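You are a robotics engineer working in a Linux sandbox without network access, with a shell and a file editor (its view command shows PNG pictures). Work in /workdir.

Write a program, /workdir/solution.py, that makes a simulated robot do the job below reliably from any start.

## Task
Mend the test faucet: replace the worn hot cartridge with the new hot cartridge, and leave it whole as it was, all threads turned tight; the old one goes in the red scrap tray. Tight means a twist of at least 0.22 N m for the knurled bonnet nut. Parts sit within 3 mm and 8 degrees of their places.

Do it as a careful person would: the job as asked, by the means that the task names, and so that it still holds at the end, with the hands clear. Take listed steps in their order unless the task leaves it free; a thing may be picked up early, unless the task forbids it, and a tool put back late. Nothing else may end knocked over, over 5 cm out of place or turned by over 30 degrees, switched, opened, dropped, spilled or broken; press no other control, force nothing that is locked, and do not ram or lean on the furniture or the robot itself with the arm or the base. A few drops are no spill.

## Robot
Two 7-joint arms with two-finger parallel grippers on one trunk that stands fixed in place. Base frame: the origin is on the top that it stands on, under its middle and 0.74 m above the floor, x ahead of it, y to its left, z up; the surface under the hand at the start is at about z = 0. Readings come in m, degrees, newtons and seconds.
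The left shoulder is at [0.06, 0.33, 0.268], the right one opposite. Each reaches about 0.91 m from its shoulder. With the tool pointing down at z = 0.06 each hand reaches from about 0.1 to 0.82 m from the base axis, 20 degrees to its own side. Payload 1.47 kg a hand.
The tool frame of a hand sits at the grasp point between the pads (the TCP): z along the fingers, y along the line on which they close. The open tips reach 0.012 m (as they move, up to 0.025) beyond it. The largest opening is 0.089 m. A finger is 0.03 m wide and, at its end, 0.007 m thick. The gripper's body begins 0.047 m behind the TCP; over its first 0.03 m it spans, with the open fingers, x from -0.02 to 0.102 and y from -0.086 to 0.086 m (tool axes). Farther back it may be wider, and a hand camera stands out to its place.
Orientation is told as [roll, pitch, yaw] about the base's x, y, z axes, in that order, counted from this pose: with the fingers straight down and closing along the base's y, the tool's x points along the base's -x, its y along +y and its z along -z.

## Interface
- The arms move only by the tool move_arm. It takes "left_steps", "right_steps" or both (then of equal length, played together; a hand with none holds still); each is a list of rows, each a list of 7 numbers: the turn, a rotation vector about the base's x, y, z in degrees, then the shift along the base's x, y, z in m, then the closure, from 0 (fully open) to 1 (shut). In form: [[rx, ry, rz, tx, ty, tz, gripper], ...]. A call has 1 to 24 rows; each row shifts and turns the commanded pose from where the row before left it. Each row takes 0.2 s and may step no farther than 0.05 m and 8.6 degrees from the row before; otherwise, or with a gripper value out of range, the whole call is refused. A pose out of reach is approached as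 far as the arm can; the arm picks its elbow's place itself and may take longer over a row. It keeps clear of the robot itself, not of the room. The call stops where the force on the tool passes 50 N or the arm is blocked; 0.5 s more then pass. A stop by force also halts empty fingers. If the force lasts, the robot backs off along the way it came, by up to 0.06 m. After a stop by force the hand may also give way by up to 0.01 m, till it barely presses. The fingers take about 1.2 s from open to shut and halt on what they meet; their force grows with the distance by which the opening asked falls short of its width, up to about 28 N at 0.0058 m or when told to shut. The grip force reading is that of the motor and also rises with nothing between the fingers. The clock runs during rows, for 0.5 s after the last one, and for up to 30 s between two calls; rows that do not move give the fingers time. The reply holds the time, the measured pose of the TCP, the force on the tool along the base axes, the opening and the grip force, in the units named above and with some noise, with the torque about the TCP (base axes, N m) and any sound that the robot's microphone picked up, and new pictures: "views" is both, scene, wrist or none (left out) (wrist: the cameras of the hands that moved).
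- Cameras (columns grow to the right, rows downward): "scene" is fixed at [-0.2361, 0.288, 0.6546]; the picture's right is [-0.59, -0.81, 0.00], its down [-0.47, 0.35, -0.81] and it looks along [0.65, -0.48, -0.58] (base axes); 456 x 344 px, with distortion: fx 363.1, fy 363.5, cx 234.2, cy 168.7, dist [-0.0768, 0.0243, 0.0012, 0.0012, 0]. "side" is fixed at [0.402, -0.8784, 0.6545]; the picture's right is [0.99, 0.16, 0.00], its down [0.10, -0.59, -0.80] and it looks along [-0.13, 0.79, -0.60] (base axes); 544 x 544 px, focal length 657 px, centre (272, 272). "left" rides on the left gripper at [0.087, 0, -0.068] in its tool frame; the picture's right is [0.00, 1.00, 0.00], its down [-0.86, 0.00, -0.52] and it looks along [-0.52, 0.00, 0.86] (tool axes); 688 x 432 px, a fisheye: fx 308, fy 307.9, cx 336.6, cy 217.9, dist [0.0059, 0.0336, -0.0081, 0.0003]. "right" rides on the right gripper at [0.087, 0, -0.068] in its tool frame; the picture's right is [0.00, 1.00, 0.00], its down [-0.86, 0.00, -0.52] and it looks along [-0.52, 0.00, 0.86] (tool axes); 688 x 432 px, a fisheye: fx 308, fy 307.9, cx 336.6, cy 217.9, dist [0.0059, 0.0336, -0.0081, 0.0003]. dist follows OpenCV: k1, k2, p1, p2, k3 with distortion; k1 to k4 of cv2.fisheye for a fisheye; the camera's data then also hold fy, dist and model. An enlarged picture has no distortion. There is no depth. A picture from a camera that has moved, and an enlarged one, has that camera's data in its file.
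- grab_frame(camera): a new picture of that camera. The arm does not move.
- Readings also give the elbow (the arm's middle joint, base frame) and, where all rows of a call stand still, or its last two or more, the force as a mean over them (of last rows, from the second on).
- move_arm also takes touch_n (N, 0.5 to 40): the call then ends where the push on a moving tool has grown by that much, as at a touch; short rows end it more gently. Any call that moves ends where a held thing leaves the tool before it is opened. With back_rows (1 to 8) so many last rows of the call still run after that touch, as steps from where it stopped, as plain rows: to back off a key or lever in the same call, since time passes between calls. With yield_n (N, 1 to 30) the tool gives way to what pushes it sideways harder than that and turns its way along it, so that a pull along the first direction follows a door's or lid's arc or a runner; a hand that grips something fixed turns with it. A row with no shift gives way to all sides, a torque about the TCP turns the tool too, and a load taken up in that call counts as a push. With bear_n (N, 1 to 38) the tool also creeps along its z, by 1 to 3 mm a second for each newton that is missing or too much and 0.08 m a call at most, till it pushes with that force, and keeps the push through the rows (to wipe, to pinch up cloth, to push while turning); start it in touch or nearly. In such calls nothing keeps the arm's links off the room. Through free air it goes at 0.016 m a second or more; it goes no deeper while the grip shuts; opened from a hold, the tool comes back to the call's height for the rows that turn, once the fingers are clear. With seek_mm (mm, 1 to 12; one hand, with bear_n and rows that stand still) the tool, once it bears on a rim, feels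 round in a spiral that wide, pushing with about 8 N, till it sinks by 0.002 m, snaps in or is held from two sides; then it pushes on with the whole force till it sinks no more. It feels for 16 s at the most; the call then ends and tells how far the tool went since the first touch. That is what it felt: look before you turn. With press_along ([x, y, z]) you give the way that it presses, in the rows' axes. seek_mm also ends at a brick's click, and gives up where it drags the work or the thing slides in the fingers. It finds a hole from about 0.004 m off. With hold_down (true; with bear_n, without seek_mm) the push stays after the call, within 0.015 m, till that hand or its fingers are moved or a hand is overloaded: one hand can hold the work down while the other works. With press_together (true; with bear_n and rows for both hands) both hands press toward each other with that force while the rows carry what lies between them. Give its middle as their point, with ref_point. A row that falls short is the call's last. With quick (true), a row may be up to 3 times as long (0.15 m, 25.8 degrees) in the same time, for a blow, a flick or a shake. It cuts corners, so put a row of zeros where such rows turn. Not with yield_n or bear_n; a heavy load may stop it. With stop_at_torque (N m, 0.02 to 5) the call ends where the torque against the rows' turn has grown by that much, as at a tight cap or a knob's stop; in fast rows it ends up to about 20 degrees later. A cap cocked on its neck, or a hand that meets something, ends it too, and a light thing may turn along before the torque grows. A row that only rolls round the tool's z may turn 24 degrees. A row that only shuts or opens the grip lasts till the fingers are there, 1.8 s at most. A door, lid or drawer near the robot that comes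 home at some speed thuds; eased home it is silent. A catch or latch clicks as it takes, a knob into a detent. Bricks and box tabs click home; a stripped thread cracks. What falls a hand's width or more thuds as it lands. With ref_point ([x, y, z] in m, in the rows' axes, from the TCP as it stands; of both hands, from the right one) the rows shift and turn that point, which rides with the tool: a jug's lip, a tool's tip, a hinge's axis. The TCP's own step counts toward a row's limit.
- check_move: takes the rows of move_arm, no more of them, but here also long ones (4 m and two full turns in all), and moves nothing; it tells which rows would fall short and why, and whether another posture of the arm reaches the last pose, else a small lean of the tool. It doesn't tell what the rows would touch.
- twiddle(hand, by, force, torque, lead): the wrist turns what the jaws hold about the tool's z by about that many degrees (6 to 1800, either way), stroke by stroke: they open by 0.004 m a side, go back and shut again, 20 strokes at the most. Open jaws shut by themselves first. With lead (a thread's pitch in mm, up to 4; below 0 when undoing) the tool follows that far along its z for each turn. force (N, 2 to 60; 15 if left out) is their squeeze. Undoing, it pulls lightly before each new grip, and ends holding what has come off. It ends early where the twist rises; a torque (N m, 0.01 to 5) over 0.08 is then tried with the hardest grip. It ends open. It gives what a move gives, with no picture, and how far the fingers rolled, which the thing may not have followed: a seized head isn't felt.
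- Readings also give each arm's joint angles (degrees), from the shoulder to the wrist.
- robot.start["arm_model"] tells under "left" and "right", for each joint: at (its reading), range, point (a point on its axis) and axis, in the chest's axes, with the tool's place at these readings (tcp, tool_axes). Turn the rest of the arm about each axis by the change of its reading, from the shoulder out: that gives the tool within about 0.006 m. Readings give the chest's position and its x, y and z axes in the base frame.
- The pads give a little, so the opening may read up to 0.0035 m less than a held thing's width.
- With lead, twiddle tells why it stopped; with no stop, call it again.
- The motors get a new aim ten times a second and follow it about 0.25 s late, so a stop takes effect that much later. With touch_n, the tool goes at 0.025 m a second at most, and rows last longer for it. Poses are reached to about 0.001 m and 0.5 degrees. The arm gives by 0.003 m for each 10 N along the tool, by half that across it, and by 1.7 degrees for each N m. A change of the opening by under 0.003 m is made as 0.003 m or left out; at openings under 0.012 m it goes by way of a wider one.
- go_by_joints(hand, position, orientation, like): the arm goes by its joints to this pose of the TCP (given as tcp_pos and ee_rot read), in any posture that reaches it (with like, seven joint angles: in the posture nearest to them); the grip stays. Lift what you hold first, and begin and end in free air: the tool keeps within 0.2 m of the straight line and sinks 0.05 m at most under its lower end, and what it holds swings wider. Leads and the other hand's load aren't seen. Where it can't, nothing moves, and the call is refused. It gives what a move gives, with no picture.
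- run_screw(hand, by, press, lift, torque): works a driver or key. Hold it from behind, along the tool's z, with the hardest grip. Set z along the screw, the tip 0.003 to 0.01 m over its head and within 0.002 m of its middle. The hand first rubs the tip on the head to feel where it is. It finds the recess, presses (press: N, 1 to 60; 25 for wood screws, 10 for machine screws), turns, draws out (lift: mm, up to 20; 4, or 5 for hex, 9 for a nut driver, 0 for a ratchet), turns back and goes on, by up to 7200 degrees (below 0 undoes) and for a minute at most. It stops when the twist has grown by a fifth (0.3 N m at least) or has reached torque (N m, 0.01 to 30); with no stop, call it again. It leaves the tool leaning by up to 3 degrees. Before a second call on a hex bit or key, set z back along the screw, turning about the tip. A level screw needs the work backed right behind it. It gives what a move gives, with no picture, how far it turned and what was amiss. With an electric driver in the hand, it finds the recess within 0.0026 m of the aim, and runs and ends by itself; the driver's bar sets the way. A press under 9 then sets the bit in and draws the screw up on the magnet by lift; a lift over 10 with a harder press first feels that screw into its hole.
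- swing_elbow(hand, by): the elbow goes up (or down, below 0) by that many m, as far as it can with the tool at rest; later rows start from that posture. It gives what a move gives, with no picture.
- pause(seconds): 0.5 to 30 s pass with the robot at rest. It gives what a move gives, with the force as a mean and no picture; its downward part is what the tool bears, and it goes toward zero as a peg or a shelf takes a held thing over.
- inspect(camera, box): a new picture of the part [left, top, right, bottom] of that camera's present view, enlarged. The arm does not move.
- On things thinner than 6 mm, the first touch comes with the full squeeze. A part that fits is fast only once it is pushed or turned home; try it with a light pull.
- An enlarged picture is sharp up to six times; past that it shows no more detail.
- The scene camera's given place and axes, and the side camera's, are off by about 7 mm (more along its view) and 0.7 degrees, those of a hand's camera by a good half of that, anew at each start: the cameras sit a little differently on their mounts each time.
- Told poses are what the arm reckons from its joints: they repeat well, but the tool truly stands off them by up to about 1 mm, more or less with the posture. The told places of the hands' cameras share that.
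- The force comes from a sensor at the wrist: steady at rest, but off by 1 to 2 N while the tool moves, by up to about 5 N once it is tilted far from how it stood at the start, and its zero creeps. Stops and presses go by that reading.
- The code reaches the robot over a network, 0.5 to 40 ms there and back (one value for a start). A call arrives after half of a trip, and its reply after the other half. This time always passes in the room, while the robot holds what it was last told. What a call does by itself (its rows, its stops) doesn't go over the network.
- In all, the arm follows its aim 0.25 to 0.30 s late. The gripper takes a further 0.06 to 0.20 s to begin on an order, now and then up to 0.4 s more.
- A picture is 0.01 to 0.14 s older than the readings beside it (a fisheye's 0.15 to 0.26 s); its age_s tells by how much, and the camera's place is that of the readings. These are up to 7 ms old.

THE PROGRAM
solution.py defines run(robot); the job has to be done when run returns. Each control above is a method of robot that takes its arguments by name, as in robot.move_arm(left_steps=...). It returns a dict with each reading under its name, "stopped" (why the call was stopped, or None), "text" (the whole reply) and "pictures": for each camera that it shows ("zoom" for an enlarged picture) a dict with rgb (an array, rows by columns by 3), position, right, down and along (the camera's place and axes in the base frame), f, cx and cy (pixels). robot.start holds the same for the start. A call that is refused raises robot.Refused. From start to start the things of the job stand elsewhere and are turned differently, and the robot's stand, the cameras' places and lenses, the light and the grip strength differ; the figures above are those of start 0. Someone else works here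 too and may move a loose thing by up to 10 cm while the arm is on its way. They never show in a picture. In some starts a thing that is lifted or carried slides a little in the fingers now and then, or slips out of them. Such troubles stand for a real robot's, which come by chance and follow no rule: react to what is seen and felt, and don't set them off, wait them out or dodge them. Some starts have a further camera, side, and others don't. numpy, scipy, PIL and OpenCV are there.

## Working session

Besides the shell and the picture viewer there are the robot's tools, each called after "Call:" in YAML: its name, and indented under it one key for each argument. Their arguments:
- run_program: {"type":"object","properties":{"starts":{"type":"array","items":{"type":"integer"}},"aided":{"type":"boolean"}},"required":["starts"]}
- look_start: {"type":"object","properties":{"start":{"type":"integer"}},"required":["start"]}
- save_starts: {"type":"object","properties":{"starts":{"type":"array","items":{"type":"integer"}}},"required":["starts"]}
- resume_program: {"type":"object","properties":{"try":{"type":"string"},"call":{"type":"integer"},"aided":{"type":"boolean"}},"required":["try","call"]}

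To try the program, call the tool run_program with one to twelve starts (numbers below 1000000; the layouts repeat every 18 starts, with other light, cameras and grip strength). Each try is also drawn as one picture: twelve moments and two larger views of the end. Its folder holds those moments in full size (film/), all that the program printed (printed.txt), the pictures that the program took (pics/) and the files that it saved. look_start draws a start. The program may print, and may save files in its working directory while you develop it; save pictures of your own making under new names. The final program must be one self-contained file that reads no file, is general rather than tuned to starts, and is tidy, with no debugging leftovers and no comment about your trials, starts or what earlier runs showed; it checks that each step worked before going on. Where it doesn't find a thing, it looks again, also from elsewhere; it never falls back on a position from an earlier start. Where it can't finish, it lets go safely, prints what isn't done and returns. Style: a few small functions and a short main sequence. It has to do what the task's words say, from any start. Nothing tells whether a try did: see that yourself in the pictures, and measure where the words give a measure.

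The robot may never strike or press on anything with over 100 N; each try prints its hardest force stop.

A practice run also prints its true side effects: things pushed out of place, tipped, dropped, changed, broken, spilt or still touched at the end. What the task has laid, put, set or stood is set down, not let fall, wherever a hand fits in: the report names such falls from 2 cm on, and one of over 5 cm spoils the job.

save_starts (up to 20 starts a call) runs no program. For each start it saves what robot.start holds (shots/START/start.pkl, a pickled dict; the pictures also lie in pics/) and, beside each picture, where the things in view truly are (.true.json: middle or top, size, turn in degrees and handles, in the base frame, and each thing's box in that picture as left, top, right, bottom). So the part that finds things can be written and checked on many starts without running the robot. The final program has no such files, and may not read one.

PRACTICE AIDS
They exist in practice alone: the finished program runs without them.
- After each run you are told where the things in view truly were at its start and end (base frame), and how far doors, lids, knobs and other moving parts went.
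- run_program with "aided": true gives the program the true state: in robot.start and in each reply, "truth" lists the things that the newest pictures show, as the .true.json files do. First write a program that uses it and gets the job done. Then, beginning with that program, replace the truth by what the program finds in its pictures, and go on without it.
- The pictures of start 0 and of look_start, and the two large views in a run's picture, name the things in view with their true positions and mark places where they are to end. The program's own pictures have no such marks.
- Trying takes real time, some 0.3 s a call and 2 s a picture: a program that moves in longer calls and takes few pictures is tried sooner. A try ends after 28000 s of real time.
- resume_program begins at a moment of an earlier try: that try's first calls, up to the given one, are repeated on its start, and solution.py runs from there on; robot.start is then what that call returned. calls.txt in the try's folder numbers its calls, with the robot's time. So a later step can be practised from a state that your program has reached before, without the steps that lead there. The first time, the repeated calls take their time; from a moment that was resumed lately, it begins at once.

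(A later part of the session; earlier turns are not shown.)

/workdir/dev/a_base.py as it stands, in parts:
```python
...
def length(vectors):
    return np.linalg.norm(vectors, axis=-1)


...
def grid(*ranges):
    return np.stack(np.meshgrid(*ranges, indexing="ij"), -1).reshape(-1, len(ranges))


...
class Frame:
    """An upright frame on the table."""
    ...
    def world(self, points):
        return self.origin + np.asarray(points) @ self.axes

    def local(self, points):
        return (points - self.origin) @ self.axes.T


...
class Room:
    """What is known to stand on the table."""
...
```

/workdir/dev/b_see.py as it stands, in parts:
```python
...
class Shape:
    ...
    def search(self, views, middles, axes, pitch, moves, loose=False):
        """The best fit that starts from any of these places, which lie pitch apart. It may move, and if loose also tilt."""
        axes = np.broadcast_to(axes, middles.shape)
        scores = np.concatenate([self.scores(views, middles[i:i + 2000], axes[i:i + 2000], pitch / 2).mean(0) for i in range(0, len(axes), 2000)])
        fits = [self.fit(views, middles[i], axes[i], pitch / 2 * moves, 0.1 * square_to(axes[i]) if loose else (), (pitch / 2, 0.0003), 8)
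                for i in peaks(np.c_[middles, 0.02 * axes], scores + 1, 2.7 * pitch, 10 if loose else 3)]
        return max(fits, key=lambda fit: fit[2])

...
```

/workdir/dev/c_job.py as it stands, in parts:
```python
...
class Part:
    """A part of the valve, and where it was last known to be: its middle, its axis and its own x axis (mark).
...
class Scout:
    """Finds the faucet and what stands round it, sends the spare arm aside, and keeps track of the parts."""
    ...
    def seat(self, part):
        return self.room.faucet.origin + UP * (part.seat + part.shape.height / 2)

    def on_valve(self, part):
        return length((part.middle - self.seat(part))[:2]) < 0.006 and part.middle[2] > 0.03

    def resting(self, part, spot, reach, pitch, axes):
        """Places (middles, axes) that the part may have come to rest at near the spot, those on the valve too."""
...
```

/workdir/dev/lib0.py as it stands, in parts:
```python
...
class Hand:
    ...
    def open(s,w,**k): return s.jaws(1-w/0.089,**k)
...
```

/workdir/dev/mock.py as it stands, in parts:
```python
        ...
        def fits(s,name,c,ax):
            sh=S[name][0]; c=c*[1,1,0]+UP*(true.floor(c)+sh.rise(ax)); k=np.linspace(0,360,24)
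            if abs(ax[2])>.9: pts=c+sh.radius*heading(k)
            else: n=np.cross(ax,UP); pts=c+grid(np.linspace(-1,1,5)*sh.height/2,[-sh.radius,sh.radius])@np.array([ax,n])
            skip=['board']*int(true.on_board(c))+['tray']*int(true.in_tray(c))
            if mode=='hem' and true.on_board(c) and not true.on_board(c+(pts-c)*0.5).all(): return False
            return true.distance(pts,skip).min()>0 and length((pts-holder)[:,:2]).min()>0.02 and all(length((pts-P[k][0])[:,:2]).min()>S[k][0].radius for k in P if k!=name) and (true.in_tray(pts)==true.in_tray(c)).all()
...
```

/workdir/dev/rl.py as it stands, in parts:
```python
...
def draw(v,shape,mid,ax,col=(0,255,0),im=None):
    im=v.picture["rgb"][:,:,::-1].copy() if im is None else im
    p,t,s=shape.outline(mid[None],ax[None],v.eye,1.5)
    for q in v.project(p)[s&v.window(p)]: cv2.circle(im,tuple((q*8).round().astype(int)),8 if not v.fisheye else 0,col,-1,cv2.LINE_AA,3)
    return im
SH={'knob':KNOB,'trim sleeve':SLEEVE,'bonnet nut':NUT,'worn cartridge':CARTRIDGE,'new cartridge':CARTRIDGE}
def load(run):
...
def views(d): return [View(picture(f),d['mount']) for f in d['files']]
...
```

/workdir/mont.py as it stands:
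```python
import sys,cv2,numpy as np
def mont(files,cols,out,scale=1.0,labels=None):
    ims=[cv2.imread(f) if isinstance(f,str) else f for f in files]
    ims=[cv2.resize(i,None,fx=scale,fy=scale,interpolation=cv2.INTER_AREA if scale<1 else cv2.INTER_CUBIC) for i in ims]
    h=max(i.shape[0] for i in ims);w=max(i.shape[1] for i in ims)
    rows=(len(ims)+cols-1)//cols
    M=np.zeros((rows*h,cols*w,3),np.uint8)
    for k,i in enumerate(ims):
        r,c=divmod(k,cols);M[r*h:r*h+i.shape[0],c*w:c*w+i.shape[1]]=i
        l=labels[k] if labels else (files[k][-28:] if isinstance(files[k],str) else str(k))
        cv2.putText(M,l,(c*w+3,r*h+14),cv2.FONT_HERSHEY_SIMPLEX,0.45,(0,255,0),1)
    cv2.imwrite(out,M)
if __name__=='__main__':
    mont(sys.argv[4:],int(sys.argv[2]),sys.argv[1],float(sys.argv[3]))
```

```bash
cd /workdir/dev; cat rl.py; echo ------; cat t24.py; echo ------; cat t27.py; echo -----; cat mk.sh; ls /tmp/fits.pkl; cat ed.py; cat sh.sh
```

```text
"""Loads the pictures and fits of a full run from its log."""
import sys,re,json,glob,time,collections
import numpy as np
exec(open('/workdir/dev/a_base.py').read()); exec(open('/workdir/dev/b_see.py').read()); exec(open('/workdir/dev/c_job.py').read())
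np.set_printoptions(precision=4,suppress=True,linewidth=200)
say=print
sys.path.insert(0,'/workdir')
from mont import mont
def nums(s): return np.array([float(x) for x in re.findall(r'-?\d+\.?\d*(?:e-?\d+)?',s)])
def picture(f):
    d=json.load(open(f[:-4]+'.json')); d={k:np.array(v) if isinstance(v,list) else v for k,v in d.items()}
    d['rgb']=cv2.imread(f)[:,:,::-1].copy(); return d
def draw(v,shape,mid,ax,col=(0,255,0),im=None):
    im=v.picture["rgb"][:,:,::-1].copy() if im is None else im
    p,t,s=shape.outline(mid[None],ax[None],v.eye,1.5)
    for q in v.project(p)[s&v.window(p)]: cv2.circle(im,tuple((q*8).round().astype(int)),8 if not v.fisheye else 0,col,-1,cv2.LINE_AA,3)
    return im
SH={'knob':KNOB,'trim sleeve':SLEEVE,'bonnet nut':NUT,'worn cartridge':CARTRIDGE,'new cartridge':CARTRIDGE}
def load(run):
    files=sorted(f for f in glob.glob(f'/workdir/runs/{run}/pics/*.png') if '/000_' not in f)
    files.sort(key=lambda f:int(f.split('/')[-1].split('_')[0]))
    out=[];pend=[];mount=None;step='';L=open(f'/workdir/runs/{run}/log.txt').read().split('\n')
    for k,l in enumerate(L):
        if l.startswith('cal '): x=nums(l)[2:]; mount=np.r_[x[:3]/1000,np.radians(x[3:])]
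        if l.startswith('room '): x=nums(l); faucet=Frame(x[:2],x[3])
        if l.startswith('STEP'): step=l[5:]
        if l.startswith('PIC'):
            if 'zoom' in l: pend.append(files[int(l.split()[1])-1])
            else: pend=[]
        if l.startswith('FIT'):
            m=re.match(r'FIT (.*) score (\S+) \[(.*?)\] axis \[(.*?)\] mark was (\S+) (.*)',l)
            mid=faucet.world(nums(m[3])/1000); e=nums(m[6])
            out.append(dict(run=run,name=m[1],score=float(m[2]),mid=mid,axis=unit(nums(m[4])),true=mid-e[:3]/1000 if len(e) else None,yaw=e[3] if len(e) else None,files=pend[-2:],mount=mount,faucet=faucet,step=step,
                            kind='gauge' if L[k+1].startswith('GAUGE') else 'examine' if len(pend)>1 else 'sight')); pend=[]
    return out
def views(d): return [View(picture(f),d['mount']) for f in d['files']]
def runs(pat): return sorted(p.split('/')[-2] for p in glob.glob(f'/workdir/runs/{pat}/log.txt'))
def log(*a): pass
------
from rl import *
import pickle
D=[d for r in runs('01[789]_*')+runs('020_*') for d in load(r)]
for d in D: d['ok']=d['true'] is not None and length(d['true']-d['mid'])<0.0075
pickle.dump([{k:(v if k!='faucet' else (v.origin,v.yaw)) for k,v in d.items()} for d in D],open('/tmp/fits.pkl','wb'))
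c=collections.Counter((d['kind'],d['name'][-6:],'up' if abs(d['axis'][2])>.99 else 'ly' if abs(d['axis'][2])<.2 else 'lean',bool(d['ok']),d['score']>0.26) for d in D)
for k in sorted(c): print(k,c[k],end='; ')
F=[d for d in D if d['kind']=='examine' and not d['ok'] and d['score']>0.3]
F=F[::max(1,len(F)//8)][:8]
ims=[cv2.resize(draw(v,SH[d['name']],d['mid'],d['axis']),(380,380)) for d in F for v in views(d)]
cv2.imwrite('/tmp/m.png',np.vstack([np.hstack(ims[i:i+4]) for i in range(0,16,4)])); print([(d['run'],d['name'],d['score']) for d in F])
------
from rl import *
import pickle,rl
rl.WARY=float(sys.argv[1]); part_k=int(sys.argv[2]); REACH=float(sys.argv[3])
D=pickle.load(open('/tmp/fits.pkl','rb'))
SEAT={'knob':0.077,'trim sleeve':0.03,'bonnet nut':0.042,'worn cartridge':0.034,'new cartridge':0.034}
out=[];seen=collections.Counter();todo=[]
for d in D:
    key=(d['run'],d['name'],d['kind'],tuple((d['mid']*30).round())); seen[key]+=1
    if d['kind']!='examine' or seen[key]>1 or (not d['ok'] and d['score']<0.15) or (d['run'][:3]!='020' and d['axis'][2]>.99 and d['score']>0.45): continue
    todo.append(d)
for d in todo[part_k::2]:
    V=views(d); A=[np.eye(3)-np.outer(r,r) for r in[unit(v.axes.T@[(v.tones.shape[1]/2-v.picture['cx']),(v.tones.shape[0]/2-v.picture['cy']),v.focus]) for v in V]]
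    spot=np.linalg.solve(sum(A),sum(a@v.eye for a,v in zip(A,V)))
    sc=Scout.__new__(Scout); sc.room=Room(); sc.room.faucet=f=Frame(*d['faucet']); sc.room.tray=Frame(f.world([.38,-.06,0]),f.yaw)
    p=Part(d['name'],SH[d['name']],SEAT[d['name']],0,0,0); t=time.time()
    m,ax,s=p.shape.search(V,*sc.resting(p,spot,REACH,0.003,RESTS),0.003,np.eye(3),loose=True)
    each=p.shape.scores(V,m[None],ax,0.0003)[:,0]
    err=length(m-d['true']) if d['true'] is not None else 9; off=length((spot-d['true'])[:2]) if d['true'] is not None else 9
    out.append(dict(d,m=m,ax=ax,s=s,each=each,err=err,off=off))
    print(d['run'],d['name'][-9:],'off %.0f err %.1f'%(off*1000,err*1000),'old %.2f new %.2f'%(d['score'],s),each.round(2),'az %.2f'%ax[2],(f.local(m)*1000).round(),'%.1fs'%(time.time()-t),flush=True)
pickle.dump(out,open(f'/tmp/res{part_k}.pkl','wb'))
-----
#!/bin/bash
# mk.sh MODE FROM TO
cd /workdir/dev; export OMP_NUM_THREADS=1 OPENBLAS_NUM_THREADS=1
timeout 570 python mock.py $1 $(seq $2 2 $3) > /tmp/o1.txt 2>&1 &
timeout 570 python mock.py $1 $(seq $(($2+1)) 2 $3) > /tmp/o2.txt 2>&1; wait
cat /tmp/o1.txt /tmp/o2.txt | sort -n > /tmp/o.txt; echo "OK $(grep -c ' OK ' /tmp/o.txt) of $(wc -l < /tmp/o.txt)"
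/tmp/fits.pkl
def sub(path, pairs):
    s=open(path).read()
    for a,b in pairs:
        assert s.count(a)==1,(path,a,s.count(a))
        s=s.replace(a,b)
    open(path,'w').write(s)
#!/bin/bash
grep -v -E "^  [lr] t=|^   route|^PIC" /workdir/runs/$1/log.txt | cut -c1-${2:-200}
```

```bash
cd /workdir/dev; cat mock.py
```

```text
"""Offline stand-in: kinematics, crude physics and true perception, to test the routes and the recovery logic.
usage: mock.py MODE seeds...   MODE: plain | drop | move ; seed%18 is the layout"""
import sys,pickle,json,glob,os,time,types,numpy as np
from scipy.spatial.transform import Rotation
os.chdir('/tmp')
def make(seed,mode):
    G={}; exec(''.join(open('/workdir/dev/'+f).read() for f in('a_base.py','b_see.py','c_job.py','z_dev.py')).replace("'log.txt'",f"'mock_{mode}{seed}.txt'"),G); globals().update({k:v for k,v in G.items() if not k.startswith('__')})
    n=seed%18; rng=np.random.default_rng(seed); T={}
    for f in glob.glob(f'/workdir/shots/{n}/pics/*.true.json'):
        for t in json.load(open(f))['things']:
            if 'centre' in t: T[t['name']]=t
    faucet=Frame(T['hot knob']['centre'],T['hot knob']['yaw']); L=T['leaflet']
    true=Room(); true.faucet=faucet; true.leaflet=Frame(np.array(L['centre'])-0.0965*heading(L['yaw']+90),L['yaw']); true.tray=Frame(faucet.world([0.38,-0.06,0]),faucet.yaw)
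    true.rods['valve']=(faucet.origin,faucet.origin+0.045*UP,0.017)
    holder=faucet.world([-0.17,-0.085,0])
    S={'knob':(KNOB,0.077,0.0455),'trim sleeve':(SLEEVE,0.03,0.045),'bonnet nut':(NUT,0.042,0.038),'worn cartridge':(CARTRIDGE,0.034,0.012),'new cartridge':(CARTRIDGE,0.034,0.012)}
    P={k:np.array([faucet.origin+UP*(s[1]+s[0].height/2),UP,faucet.axes[0]]) for k,s in S.items()}
    P['new cartridge']=np.array([T['hot cartridge']['centre'],UP,heading(T['hot cartridge']['yaw'])])
    def free(name,spot,gap):
        return true.distance(spot*[1,1,0]+0.015*UP)>gap and length((spot-holder)[:2])>gap+0.03 and all(length((spot-P[k][0])[:2])>gap+0.025 for k in P if k!=name)
    if mode=='rand':
        while 1:
            c=faucet.world([rng.uniform(-.25,.25),rng.uniform(-.25,.13),0.028])
            if free('new cartridge',c,0.05) and c[0]>0.02: break
        P['new cartridge']=np.array([c,UP,heading(rng.uniform(0,360))])
    class Mock:
        class Refused(Exception): pass
        def __init__(s):
            s.start=pickle.load(open(f'/workdir/shots/{n}/start.pkl','rb')); s.arms={k:Arm(s,k,Room()) for k in('left','right')}
            s.r=dict(s.start,pictures={}); s.held=None; s.picks=0; s.tw=0; s.events=[]; s.j=[]; s.carry=0; s.top=0
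            s.when=int(rng.choice([1,2,3,4,5,6,7,8]+[4,4,4]*(mode=='hem'))); s.armed=mode in('drop','move','hem')
        def reply(s,why=None,text=''): return dict(s.r,stopped=why,text=text)
        def check_move(s,**k): s.fresh=0; return s.reply()
        def swing_elbow(s,hand,by):
            a=s.arms[hand]; j=a.joints.astype(float)
            for _ in range(30):
                tcp,Q,pts,ln=a.chain(j); J=np.c_[np.cross(ln,tcp-pts),0.3*ln].T; nv=np.linalg.svd(J)[2][-1]
                z=[a.chain(j+d*nv)[2][3][2] for d in(-2,0,2)]; k=np.argmax(z)
                if k==1: break
                jn=s.ik(a,j+(k-1)*2*nv,a.pose[:3],a.axes)
                if abs(jn[6])>max(172,abs(j[6])): break
                j=jn
            s.r[hand+'_joint angles']=j.tolist(); a.read(s.reply()); return s.reply()
        def ik(s,a,j,p,R):
            for _ in range(6):
                tcp,Q,pts,ln=a.chain(j); m=np.r_[p-tcp,0.3*Rotation.from_matrix(R@Q.T).as_rotvec()]
                if length(m)<0.0005: break
                J=np.c_[np.cross(ln,tcp-pts),0.3*ln].T; j=j+np.degrees(J.T@np.linalg.solve(J@J.T+1e-4*np.eye(6),m))
            return j
        def support(s,name):
            m,ax,_=P[name]
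            return S[name][1]+S[name][0].height/2 if length((m-faucet.origin)[:2])<0.006 else true.floor(m)+S[name][0].rise(ax)
        def settle(s,name):
            ax=P[name][1]; P[name][1]=UP*np.sign(ax[2]) if abs(ax[2])>0.93 else unit(ax*[1,1,0])
            z=P[name][0][2]; P[name][0][2]=s.support(name); return z-P[name][0][2]
        def fits(s,name,c,ax):
            sh=S[name][0]; c=c*[1,1,0]+UP*(true.floor(c)+sh.rise(ax)); k=np.linspace(0,360,24)
            if abs(ax[2])>.9: pts=c+sh.radius*heading(k)
            else: n=np.cross(ax,UP); pts=c+grid(np.linspace(-1,1,5)*sh.height/2,[-sh.radius,sh.radius])@np.array([ax,n])
            skip=['board']*int(true.on_board(c))+['tray']*int(true.in_tray(c))
            if mode=='hem' and true.on_board(c) and not true.on_board(c+(pts-c)*0.5).all(): return False
            return true.distance(pts,skip).min()>0 and length((pts-holder)[:,:2]).min()>0.02 and all(length((pts-P[k][0])[:,:2]).min()>S[k][0].radius for k in P if k!=name) and (true.in_tray(pts)==true.in_tray(c)).all()
        def scatter(s,name,reach,turn):
            while 1:
                c=P[name][0]+rng.uniform(0.3,1)*reach*heading(rng.uniform(0,360))
                if mode=='hem': c=faucet.world([rng.uniform(-.08,.3 if name[0]=='w' else .12),rng.uniform(-.12,.12),0])
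                ax=P[name][1]
                if turn: ax=[UP,-UP,heading(rng.uniform(0,360)),heading(rng.uniform(0,360))][rng.integers(2*(S[name][0] is CARTRIDGE),4)]
                if s.fits(name,c,ax) if turn else free(name,c,0.04): break
                reach*=1.02
            P[name][0]=c; P[name][1]=ax
            P[name][2]=unit(np.cross(P[name][1],rng.normal(size=3))); s.settle(name); s.armed=False
            s.events.append(f"{mode} {name} at {P[name][0][:2].round(2)} local {faucet.local(c)[:2].round(2)} axis {P[name][1].round(1)}"); say('EVENT',s.events[-1])
        def move_arm(s,left_steps=None,right_steps=None,**o):
            side='left' if left_steps else 'right'; a=s.arms[side]; rows=np.array(left_steps or right_steps)
            assert len(rows)<=24 and (length(rows[:,3:6])<=0.05).all() and (length(rows[:,:3])<=24).all()
            p,R,j=a.pose[:3].copy(),a.axes,a.joints; why=None; text=''
            for k,row in enumerate(rows):
                R=Rotation.from_rotvec(row[:3],degrees=True).as_matrix()@R; p=p+row[3:6]; j=s.ik(a,j,p,R); s.j.append(j)
                if abs(j[6])>175 or j[3]>180.5 or abs(j[0])>175: why='limit %s'%j.round(); break
                if 'stop_at_torque' in o and k==3: break
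                tip=p+0.025*R[:,2]
                if not s.held and row[6]==1 and o.get('touch_n')==8:
                    nm=s.part.name; d=unit(row[3:6])
                    if (P[nm][0]-tip)@d<S[nm][0].rise(P[nm][1],d)+0.013:
                        for _ in range(30):
                            c=P[nm][0]+row[3:6]+rng.normal(size=3)*[.002,.002,0]; ax=Rotation.from_euler('z',rng.normal()*6,degrees=True).apply(P[nm][1])
                            if s.fits(nm,c,ax): P[nm][2]=unit(np.cross(np.cross(ax,P[nm][2]),ax)); P[nm][0],P[nm][1]=c,ax; s.settle(nm); break
                        else: why='was asked'; break
                    if k==0: s.events.append('push')
                if s.held:
                    P[s.held]=s.rel@R.T+[p,0*UP,0*UP]; d=s.support(s.held)-P[s.held][0][2]; s.carry+=length(row[3:6]); s.top=max(s.top,p[2])
                    if d>0 and 'touch_n' in o: p=p+d*UP; P[s.held][0][2]+=d; why='was asked'; break
                    if s.armed and mode in('drop','hem') and s.picks>=s.when and length(row[3:5])>0.01 and rng.random()<0.2:
                        s.scatter(s.held,0.08,True); s.held=None; s.r[side+'_width']=0.0; why='the held thing left the tool'; break
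            w=(1-rows[-1,6])*0.089
            if s.held and w>0:
                fall=s.settle(s.held)
                if fall>0.012: s.events.append(f'FALL {s.held} {fall:.3f}')
                if length((P[s.held][0]-faucet.origin)[:2])>0.006: s.events.append(f"{s.held[:4]}@{P[s.held][0][:2].round(2)}"+('' if P[s.held][1][2]>.9 else 'L'))
                s.held=None; s.fresh=1
            elif not s.held and w==0 and s.r[side+'_width']>0:
                tip=p+0.013*R[:,2]; near=[k for k in P if length(P[k][0]-tip)<0.03 and (length((P[k][0]-faucet.origin)[:2])>0.006 or k==s.part.name)]
                if near:
                    s.held=near[0]; ay=P[s.held][1]@R[:,1]
                    if 0.05<abs(ay)<0.95:
                        new=R[:,1]*np.sign(ay) if abs(ay)>0.75 and S[s.held][0] is not CARTRIDGE else unit(P[s.held][1]-ay*R[:,1])
                        P[s.held][1]=new; P[s.held][2]=unit(np.cross(np.cross(new,P[s.held][2]),new))
                    if s.part.rough: s.events.append('rough%d/%d'%(np.degrees(np.arcsin(min(1,abs(ay)))),a.pose[4]))
                    s.rel=(P[s.held]-[p,0*UP,0*UP])@R; s.picks+=s.held!=getattr(s,'last',0) or length((p-faucet.origin)[:2])>0.01; s.last=s.held
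                    s.w=S[s.held][0].height if abs(s.rel[1][1])>0.7 else S[s.held][2]
            if 'stop_at_torque' in o: why='torque'; s.tw=1
            elif s.tw and w==0: s.tw+=1
            else: s.tw=0
            s.r[side+'_ft_torque']=[0,0,0.1*s.tw]; s.r[side+'_width']=s.w if s.held else w
            s.r[side+'_tcp_pos']=p.tolist(); s.r[side+'_ee_rot']=Rotation.from_matrix(R*[-1,1,-1]).as_euler('xyz',degrees=True).tolist(); s.r[side+'_joint angles']=j.tolist()
            s.r['clock']+=0.2*len(rows)+0.5
            if w==0 and not s.held: text='heard: snap'
            a.read(s.reply()); return s.reply(why,text)
    m=Mock()
    def look(e,*a):
        e.arm.stay(); return types.SimpleNamespace(eye=e.arm.pose[:3]+e.arm.axes@CAMERA)
    Eye.wide=Eye.close=look
    def spot_faucet(s,arms): s.room.faucet=faucet
    def measure_room(s,views):
        s.room.leaflet,s.room.tray=true.leaflet,true.tray; s.room.rods['valve']=(faucet.origin,faucet.origin+UP*0.048,0.018)
        spots=faucet.world(grid(np.arange(-0.3,0.5,0.01),np.arange(-0.3,0.1,0.01),[0]))
        s.bare=spots[(true.distance(spots+0.01*UP)>0.055)&(length(spots-holder)>0.08)&(length((spots-P['new cartridge'][0])[:,:2])>0.06)]
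    def note(s,part,ok):
        m.part=part; part.lost=not ok
        if ok:
            Shape.spin=lambda *a:P[part.name][2].copy(); return NOTE(s,part,[],P[part.name][0].copy(),P[part.name][1].copy(),0.5)
    NOTE=Scout.note; G['truth_line']=lambda sc,part,mid,*a:say('FIT',part.name,mid)
    def sight(s,part):
        if not note(s,part,length(P[part.name][0]-part.middle)<0.012): raise Trouble('not where it was')
        if m.armed and mode=='move' and m.picks>=min(m.when,7) and not s.on_valve(part) and s.arm.width>0.02 and not getattr(m,'fresh',0): m.scatter(part.name,0.1,False)
    def examine(s,part,spot):
        spot=spot*[1,1,0]+UP*(0.02+s.room.floor(spot)); s.look_twice(spot,(0.11,0.15,0.2),s.eye.wide)
        return note(s,part,length((P[part.name][0]-spot)[:2])<0.025)
    Scout.spot_faucet,Scout.measure_room,Scout.sight,Scout.examine=spot_faucet,measure_room,sight,examine
    Scout.likely=lambda s,part,views,before=None:[holder,P[part.name][0]*[1,1,0]]; Scout.locate_tray=lambda *a:None; Fitter.gauge=lambda *a:None
    said=[]
    def pr(*a,**k):
        if k: return print(*a,**k)
        said.append(a[0])
        if len(said)>4 and all('clear way' in x for x in said[-5:]): said.append('x'*30); raise Mock.Refused('stuck')
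    G['print']=pr
    BRING=Fitter.bring
    def bring(s,*a):
        if mode!='hem' or m.armed: BRING(s,*a)
    Fitter.bring=bring
    t=time.time(); G['run'](m); J=np.array(m.j); log=open(f'mock_{mode}{seed}.txt').read()
    print(seed,'OK ' if 'mended' in said[-1] else 'FAIL','clock %d cpu %d'%(m.r['clock'],time.time()-t),'carry %.1f top %.2f'%(m.carry,m.top),'j3 %d j4 %d j7 %d'%tuple(np.abs(J[:,[2,3,6]]).max(0)),'noway',log.count('no way'),'|',' '.join(m.events[max([0]+[i for i,e in enumerate(m.events) if e.startswith(mode)]):][:7]),'|',''.join({'n':'N'}.get(x[-20],'') or ('S' if 'left the' in x else 'W' if 'clear way' in x else 'J' if 'limit' in x else '?') for x in said[:-1]),said[-1][11:55]*('mended' not in said[-1]),flush=True)
for seed in map(int,sys.argv[2:]):
    if seed%18!=15: make(seed,sys.argv[1])
```

```bash
cd /workdir/dev; cat > t28.py <<'E'
from rl import *
import pickle,rl
D=pickle.load(open('/tmp/fits.pkl','rb')); k=int(sys.argv[1])
SEAT={'knob':0.077,'trim sleeve':0.03,'bonnet nut':0.042,'worn cartridge':0.034,'new cartridge':0.034}
rng=np.random.default_rng(k); seen=collections.Counter(); out=[]
todo=[]
for d in D:
    key=(d['run'],d['name'],d['kind'],tuple((d['mid']*30).round())); seen[key]+=1
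    if d['kind']=='sight' and seen[key]<=1 and d['run'][:3] in('019','020'): todo.append(d)
for d in todo[k::2]:
    V=views(d)[-1:]
    sc=Scout.__new__(Scout); sc.room=Room(); sc.room.faucet=f=Frame(*d['faucet']); sc.room.tray=Frame(f.world([.38,-.06,0]),f.yaw)
    p=Part(d['name'],SH[d['name']],SEAT[d['name']],0,0,0); p.middle=d['mid']+np.r_[rng.normal(size=2)*0.001,0]; p.axis=d['axis']
    res=[]
    for w in (0,0.6):
        rl.WARY=w
        if sc.on_valve(p): places,moves=sc.resting(p,sc.seat(p),0,0.001,[]),np.diag([.3,.3,1])
        else: places,moves=(p.middle+grid(*[np.arange(-0.012,0.0121,0.0015)]*2,[0]),p.axis),np.eye(3)[:2]
        m,ax,s=p.shape.search(V,*places,0.0015,moves); res+=[s,1000*length(m-d['true']) if d['true'] is not None else 99]
    out.append(dict(run=d['run'],name=d['name'],valve=sc.on_valve(p),az=d['axis'][2],old=d['score'],olderr=1000*length(d['mid']-d['true']) if d['true'] is not None else 99,s0=res[0],e0=res[1],s=res[2],e=res[3],step=d['step']))
pickle.dump(out,open(f'/tmp/sight{k}.pkl','wb'))
E
export OMP_NUM_THREADS=1 OPENBLAS_NUM_THREADS=1
time (python t28.py 0 & python t28.py 1; wait)
python - <<'E'
import pickle,numpy as np,collections
R=sum((pickle.load(open(f'/tmp/sight{k}.pkl','rb')) for k in(0,1)),[])
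G=collections.defaultdict(list)
for r in R: G[(r['name'][-6:],'valve' if r['valve'] else 'table','up' if r['az']>.99 else 'down' if r['az']<-.99 else 'ly',r['olderr']<7.5)].append(r)
for k in sorted(G):
    g=G[k]; q=lambda n:np.percentile([r[n] for r in g],[0,10,50,100]).round(2).tolist()
    print(k,len(g),'old',q('old'),'new',q('s'),'err',q('olderr')[2:],q('e')[2:])
E
```

```text
('et nut', 'table', 'ly', np.False_) 18 old [0.06, 0.07, 0.1, 0.21] new [0.03, 0.05, 0.07, 0.15] err [83.82, 225.77] [83.99, 212.75]
('et nut', 'table', 'ly', np.True_) 2 old [0.32, 0.35, 0.46, 0.61] new [0.26, 0.29, 0.42, 0.58] err [2.18, 2.51] [1.79, 1.84]
('et nut', 'table', 'up', np.True_) 26 old [0.57, 0.65, 0.7, 0.78] new [0.53, 0.62, 0.67, 0.75] err [1.12, 2.07] [1.12, 2.11]
('et nut', 'valve', 'up', np.True_) 21 old [0.45, 0.47, 0.5, 0.55] new [0.37, 0.41, 0.44, 0.51] err [1.14, 1.88] [1.29, 2.05]
('knob', 'table', 'down', np.True_) 2 old [0.37, 0.39, 0.48, 0.59] new [0.36, 0.37, 0.4, 0.44] err [1.11, 1.35] [1.13, 1.23]
('knob', 'table', 'ly', np.False_) 23 old [0.05, 0.07, 0.15, 0.35] new [0.02, 0.04, 0.09, 0.22] err [248.7, 999.1] [256.23, 1001.77]
('knob', 'table', 'ly', np.True_) 2 old [0.61, 0.61, 0.62, 0.64] new [0.53, 0.54, 0.56, 0.59] err [1.77, 2.71] [1.71, 2.81]
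('knob', 'table', 'up', np.True_) 20 old [0.52, 0.57, 0.62, 0.73] new [0.47, 0.52, 0.58, 0.69] err [1.21, 1.68] [1.25, 1.67]
('knob', 'valve', 'up', np.True_) 24 old [0.46, 0.51, 0.58, 0.62] new [0.44, 0.45, 0.55, 0.58] err [1.24, 2.21] [1.22, 2.12]
('sleeve', 'table', 'down', np.True_) 2 old [0.43, 0.44, 0.45, 0.48] new [0.33, 0.34, 0.35, 0.38] err [1.27, 1.66] [1.25, 1.6]
('sleeve', 'table', 'ly', np.True_) 4 old [0.45, 0.46, 0.48, 0.51] new [0.44, 0.44, 0.44, 0.47] err [1.16, 1.75] [1.15, 1.71]
('sleeve', 'table', 'up', np.True_) 21 old [0.46, 0.5, 0.57, 0.67] new [0.42, 0.46, 0.56, 0.66] err [0.79, 2.39] [0.79, 2.4]
('sleeve', 'valve', 'up', np.True_) 22 old [0.26, 0.49, 0.56, 0.61] new [0.22, 0.48, 0.55, 0.6] err [0.88, 2.05] [0.87, 1.99]
('tridge', 'table', 'ly', np.False_) 6 old [0.11, 0.12, 0.17, 0.51] new [0.08, 0.09, 0.13, 0.38] err [99.0, 298.34] [99.0, 298.42]
('tridge', 'table', 'ly', np.True_) 18 old [0.39, 0.46, 0.52, 0.61] new [0.29, 0.4, 0.48, 0.53] err [1.46, 6.91] [1.43, 6.85]
('tridge', 'table', 'up', np.False_) 1 old [0.06, 0.06, 0.06, 0.06] new [0.01, 0.01, 0.01, 0.01] err [12.11, 12.11] [15.49, 15.49]
('tridge', 'table', 'up', np.True_) 42 old [0.51, 0.53, 0.56, 0.63] new [0.45, 0.47, 0.51, 0.59] err [0.73, 2.21] [0.73, 2.23]
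('tridge', 'valve', 'up', np.True_) 35 old [0.33, 0.36, 0.39, 0.43] new [0.26, 0.28, 0.32, 0.34] err [1.42, 3.03] [1.63, 9.7]
real	0m54.567s
user	1m45.910s
sys	0m1.190s
```

```bash
cd /workdir/dev; python - <<'E'
import pickle,numpy as np,collections
R=sum((pickle.load(open(f'/tmp/sight{k}.pkl','rb')) for k in(0,1)),[])
G=collections.defaultdict(list)
for r in R: G[(r['name'][-6:],'valve' if r['valve'] else 'table','up' if r['az']>.99 else 'down' if r['az']<-.99 else 'ly',bool(r['olderr']<7.5))].append(r)
for k in sorted(G):
    g=G[k]; q=lambda n:np.percentile([r[n] for r in g],[0,10,50,100]).round(2).tolist()
    print(k,len(g),'old',q('old'),'s0',q('s0'),'err',q('olderr')[2:],q('e0')[2:])
print([(r['run'],r['step'],round(r['olderr'],1),round(r['e0'],1),round(r['e'],1),r['old'],round(r['s0'],2)) for r in R if r['valve'] and (max(r['e0'],r['e'])>2.5 or r['s0']<0.3)])
E
grep -n "def match" -A14 old/b_see.py
```

```text
('et nut', 'table', 'ly', False) 18 old [0.06, 0.07, 0.1, 0.21] s0 [0.06, 0.09, 0.13, 0.25] err [83.82, 225.77] [88.44, 236.41]
('et nut', 'table', 'ly', True) 2 old [0.32, 0.35, 0.46, 0.61] s0 [0.35, 0.37, 0.47, 0.6] err [2.18, 2.51] [2.21, 2.56]
('et nut', 'table', 'up', True) 26 old [0.57, 0.65, 0.7, 0.78] s0 [0.57, 0.64, 0.71, 0.78] err [1.12, 2.07] [1.12, 2.12]
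('et nut', 'valve', 'up', True) 21 old [0.45, 0.47, 0.5, 0.55] s0 [0.42, 0.45, 0.48, 0.53] err [1.14, 1.88] [1.15, 2.03]
('knob', 'table', 'down', True) 2 old [0.37, 0.39, 0.48, 0.59] s0 [0.4, 0.42, 0.5, 0.6] err [1.11, 1.35] [1.09, 1.22]
('knob', 'table', 'ly', False) 23 old [0.05, 0.07, 0.15, 0.35] s0 [0.06, 0.08, 0.18, 0.39] err [248.7, 999.1] [256.67, 1001.7]
('knob', 'table', 'ly', True) 2 old [0.61, 0.61, 0.62, 0.64] s0 [0.61, 0.62, 0.63, 0.65] err [1.77, 2.71] [1.74, 2.83]
('knob', 'table', 'up', True) 20 old [0.52, 0.57, 0.62, 0.73] s0 [0.54, 0.61, 0.65, 0.77] err [1.21, 1.68] [1.25, 1.67]
('knob', 'valve', 'up', True) 24 old [0.46, 0.51, 0.58, 0.62] s0 [0.47, 0.54, 0.6, 0.66] err [1.24, 2.21] [1.16, 2.07]
('sleeve', 'table', 'down', True) 2 old [0.43, 0.44, 0.45, 0.48] s0 [0.42, 0.43, 0.46, 0.49] err [1.27, 1.66] [1.28, 1.61]
('sleeve', 'table', 'ly', True) 4 old [0.45, 0.46, 0.48, 0.51] s0 [0.46, 0.46, 0.48, 0.52] err [1.16, 1.75] [1.14, 1.74]
('sleeve', 'table', 'up', True) 21 old [0.46, 0.5, 0.57, 0.67] s0 [0.46, 0.51, 0.59, 0.68] err [0.79, 2.39] [0.78, 2.43]
('sleeve', 'valve', 'up', True) 22 old [0.26, 0.49, 0.56, 0.61] s0 [0.26, 0.5, 0.56, 0.61] err [0.88, 2.05] [0.87, 2.02]
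('tridge', 'table', 'ly', False) 6 old [0.11, 0.12, 0.17, 0.51] s0 [0.12, 0.14, 0.17, 0.47] err [99.0, 298.34] [99.0, 298.27]
('tridge', 'table', 'ly', True) 18 old [0.39, 0.46, 0.52, 0.61] s0 [0.37, 0.45, 0.52, 0.63] err [1.46, 6.91] [1.42, 6.86]
('tridge', 'table', 'up', False) 1 old [0.06, 0.06, 0.06, 0.06] s0 [0.09, 0.09, 0.09, 0.09] err [12.11, 12.11] [10.34, 10.34]
('tridge', 'table', 'up', True) 42 old [0.51, 0.53, 0.56, 0.63] s0 [0.51, 0.53, 0.56, 0.61] err [0.73, 2.21] [0.74, 2.22]
('tridge', 'valve', 'up', True) 35 old [0.33, 0.36, 0.39, 0.43] s0 [0.32, 0.35, 0.38, 0.41] err [1.42, 3.03] [1.14, 3.24]
[('019_start10', 'scrap the worn cartridge', np.float64(2.6), np.float64(1.1), np.float64(8.1), 0.4, np.float32(0.38)), ('019_start10', 'fit the new cartridge', np.float64(2.6), np.float64(2.5), np.float64(1.0), 0.38, np.float32(0.36)), ('019_start14', 'scrap the worn cartridge', np.float64(1.6), np.float64(2.0), np.float64(8.3), 0.39, np.float32(0.38)), ('019_start16', 'scrap the worn cartridge', np.float64(1.4), np.float64(0.9), np.float64(9.3), 0.4, np.float32(0.38)), ('019_start25', 'scrap the worn cartridge', np.float64(0.6), np.float64(0.7), np.float64(8.4), 0.43, np.float32(0.41)), ('020_start1', 'scrap the worn cartridge', np.float64(1.0), np.float64(0.8), np.float64(6.6), 0.4, np.float32(0.39)), ('020_start16', 'scrap the worn cartridge', np.float64(1.5), np.float64(1.3), np.float64(8.2), 0.4, np.float32(0.38)), ('020_start2', 'scrap the worn cartridge', np.float64(0.9), np.float64(0.2), np.float64(9.7), 0.4, np.float32(0.38)), ('020_start7', 'fit the trim sleeve', np.float64(1.5), np.float64(1.5), np.float64(1.4), 0.26, np.float32(0.26)), ('019_start22', 'scrap the worn cartridge', np.float64(3.0), np.float64(3.2), np.float64(4.3), 0.39, np.float32(0.37)),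 ('019_start5', 'scrap the worn cartridge', np.float64(1.6), np.float64(1.0), np.float64(9.4), 0.4, np.float32(0.38)), ('019_start7', 'scrap the worn cartridge', np.float64(2.5), np.float64(1.1), np.float64(7.7), 0.37, np.float32(0.35)), ('019_start8', 'scrap the worn cartridge', np.float64(2.3), np.float64(1.6), np.float64(9.7), 0.39, np.float32(0.38)), ('020_start7', 'scrap the worn cartridge', np.float64(0.5), np.float64(0.7), np.float64(7.5), 0.37, np.float32(0.36))]
55:    def match(self, points, tangents, shown, slack):
56-        """For each set of points, how well edges through them lie on those of the picture, give or take slack metres."""
57-        blur = slack * self.focus / np.median(length(points[:, 0] - self.eye))
58-        pixels = self.project(points)
59-        x, y = np.moveaxis(self.project(points + 0.001 * tangents) - pixels, -1, 0)
60-        field = self.sample(self.edges(2 ** (round(2 * np.log2(blur)) / 2) if blur > 0.6 else 0), pixels)
61-        agree = (field[..., 0] * (y * y - x * x) - field[..., 1] * 2 * x * y) / (x * x + y * y + 1e-9)
62-        shown = shown & self.window(points)
63-        return (np.clip(agree, -1, 1) * shown).sum(-1) / np.maximum(shown.sum(-1), 0.45 * np.shape(shown)[-1])
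64-
65-
66-CAMERA = np.array([0.087, 0, -0.068])
67-
68-
69-class Eye:
```

```bash
cd /workdir/dev; cat > t29.py <<'E'
from rl import *
import pickle
D=pickle.load(open('/tmp/fits.pkl','rb'))
F=[d for d in D if d['run']=='020_start7' and d['name']=='trim sleeve' and d['step'].startswith('fit')]
print([(d['kind'],d['score'],Frame(*d['faucet']).local(d['mid']).round(3).tolist()) for d in F])
ims=[cv2.resize(draw(views(d)[-1],SH[d['name']],d['mid'],d['axis']),(380,380)) for d in F[-4:]]
cv2.imwrite('/tmp/m.png',np.hstack(ims))
E
python t29.py
```

```text
[('sight', 0.53, [-0.065, -0.121, 0.018]), ('sight', 0.56, [-0.064, -0.121, 0.018]), ('examine', 0.45, [0.001, -0.001, 0.06]), ('sight', 0.26, [0.001, -0.001, 0.059]), ('examine', 0.47, [0.001, -0.0, 0.06]), ('sight', 0.26, [0.001, -0.002, 0.059]), ('examine', 0.46, [0.001, -0.0, 0.06]), ('sight', 0.26, [0.001, 0.001, 0.06]), ('examine', 0.45, [0.0, -0.001, 0.06]), ('sight', 0.25, [0.001, 0.001, 0.06]), ('examine', 0.46, [0.0, -0.001, 0.06]), ('sight', 0.26, [0.001, -0.002, 0.059]), ('examine', 0.41, [0.001, -0.0, 0.06]), ('sight', 0.26, [0.001, -0.002, 0.059]), ('examine', 0.46, [0.001, -0.0, 0.06]), ('sight', 0.26, [0.001, -0.002, 0.059]), ('examine', 0.46, [0.0, -0.001, 0.06]), ('sight', 0.25, [0.002, -0.001, 0.058]), ('examine', 0.47, [0.001, -0.0, 0.06]), ('sight', 0.26, [0.001, 0.001, 0.06]), ('gauge', 0.38, [-0.002, -0.0, 0.133]), ('examine', 0.5, [-0.226, -0.03, 0.018]), ('sight', 0.55, [-0.226, -0.03, 0.018]), ('gauge', 0.45, [-0.001, -0.001, 0.138]), ('sight', 0.52, [0.001, -0.001, 0.048])]
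```

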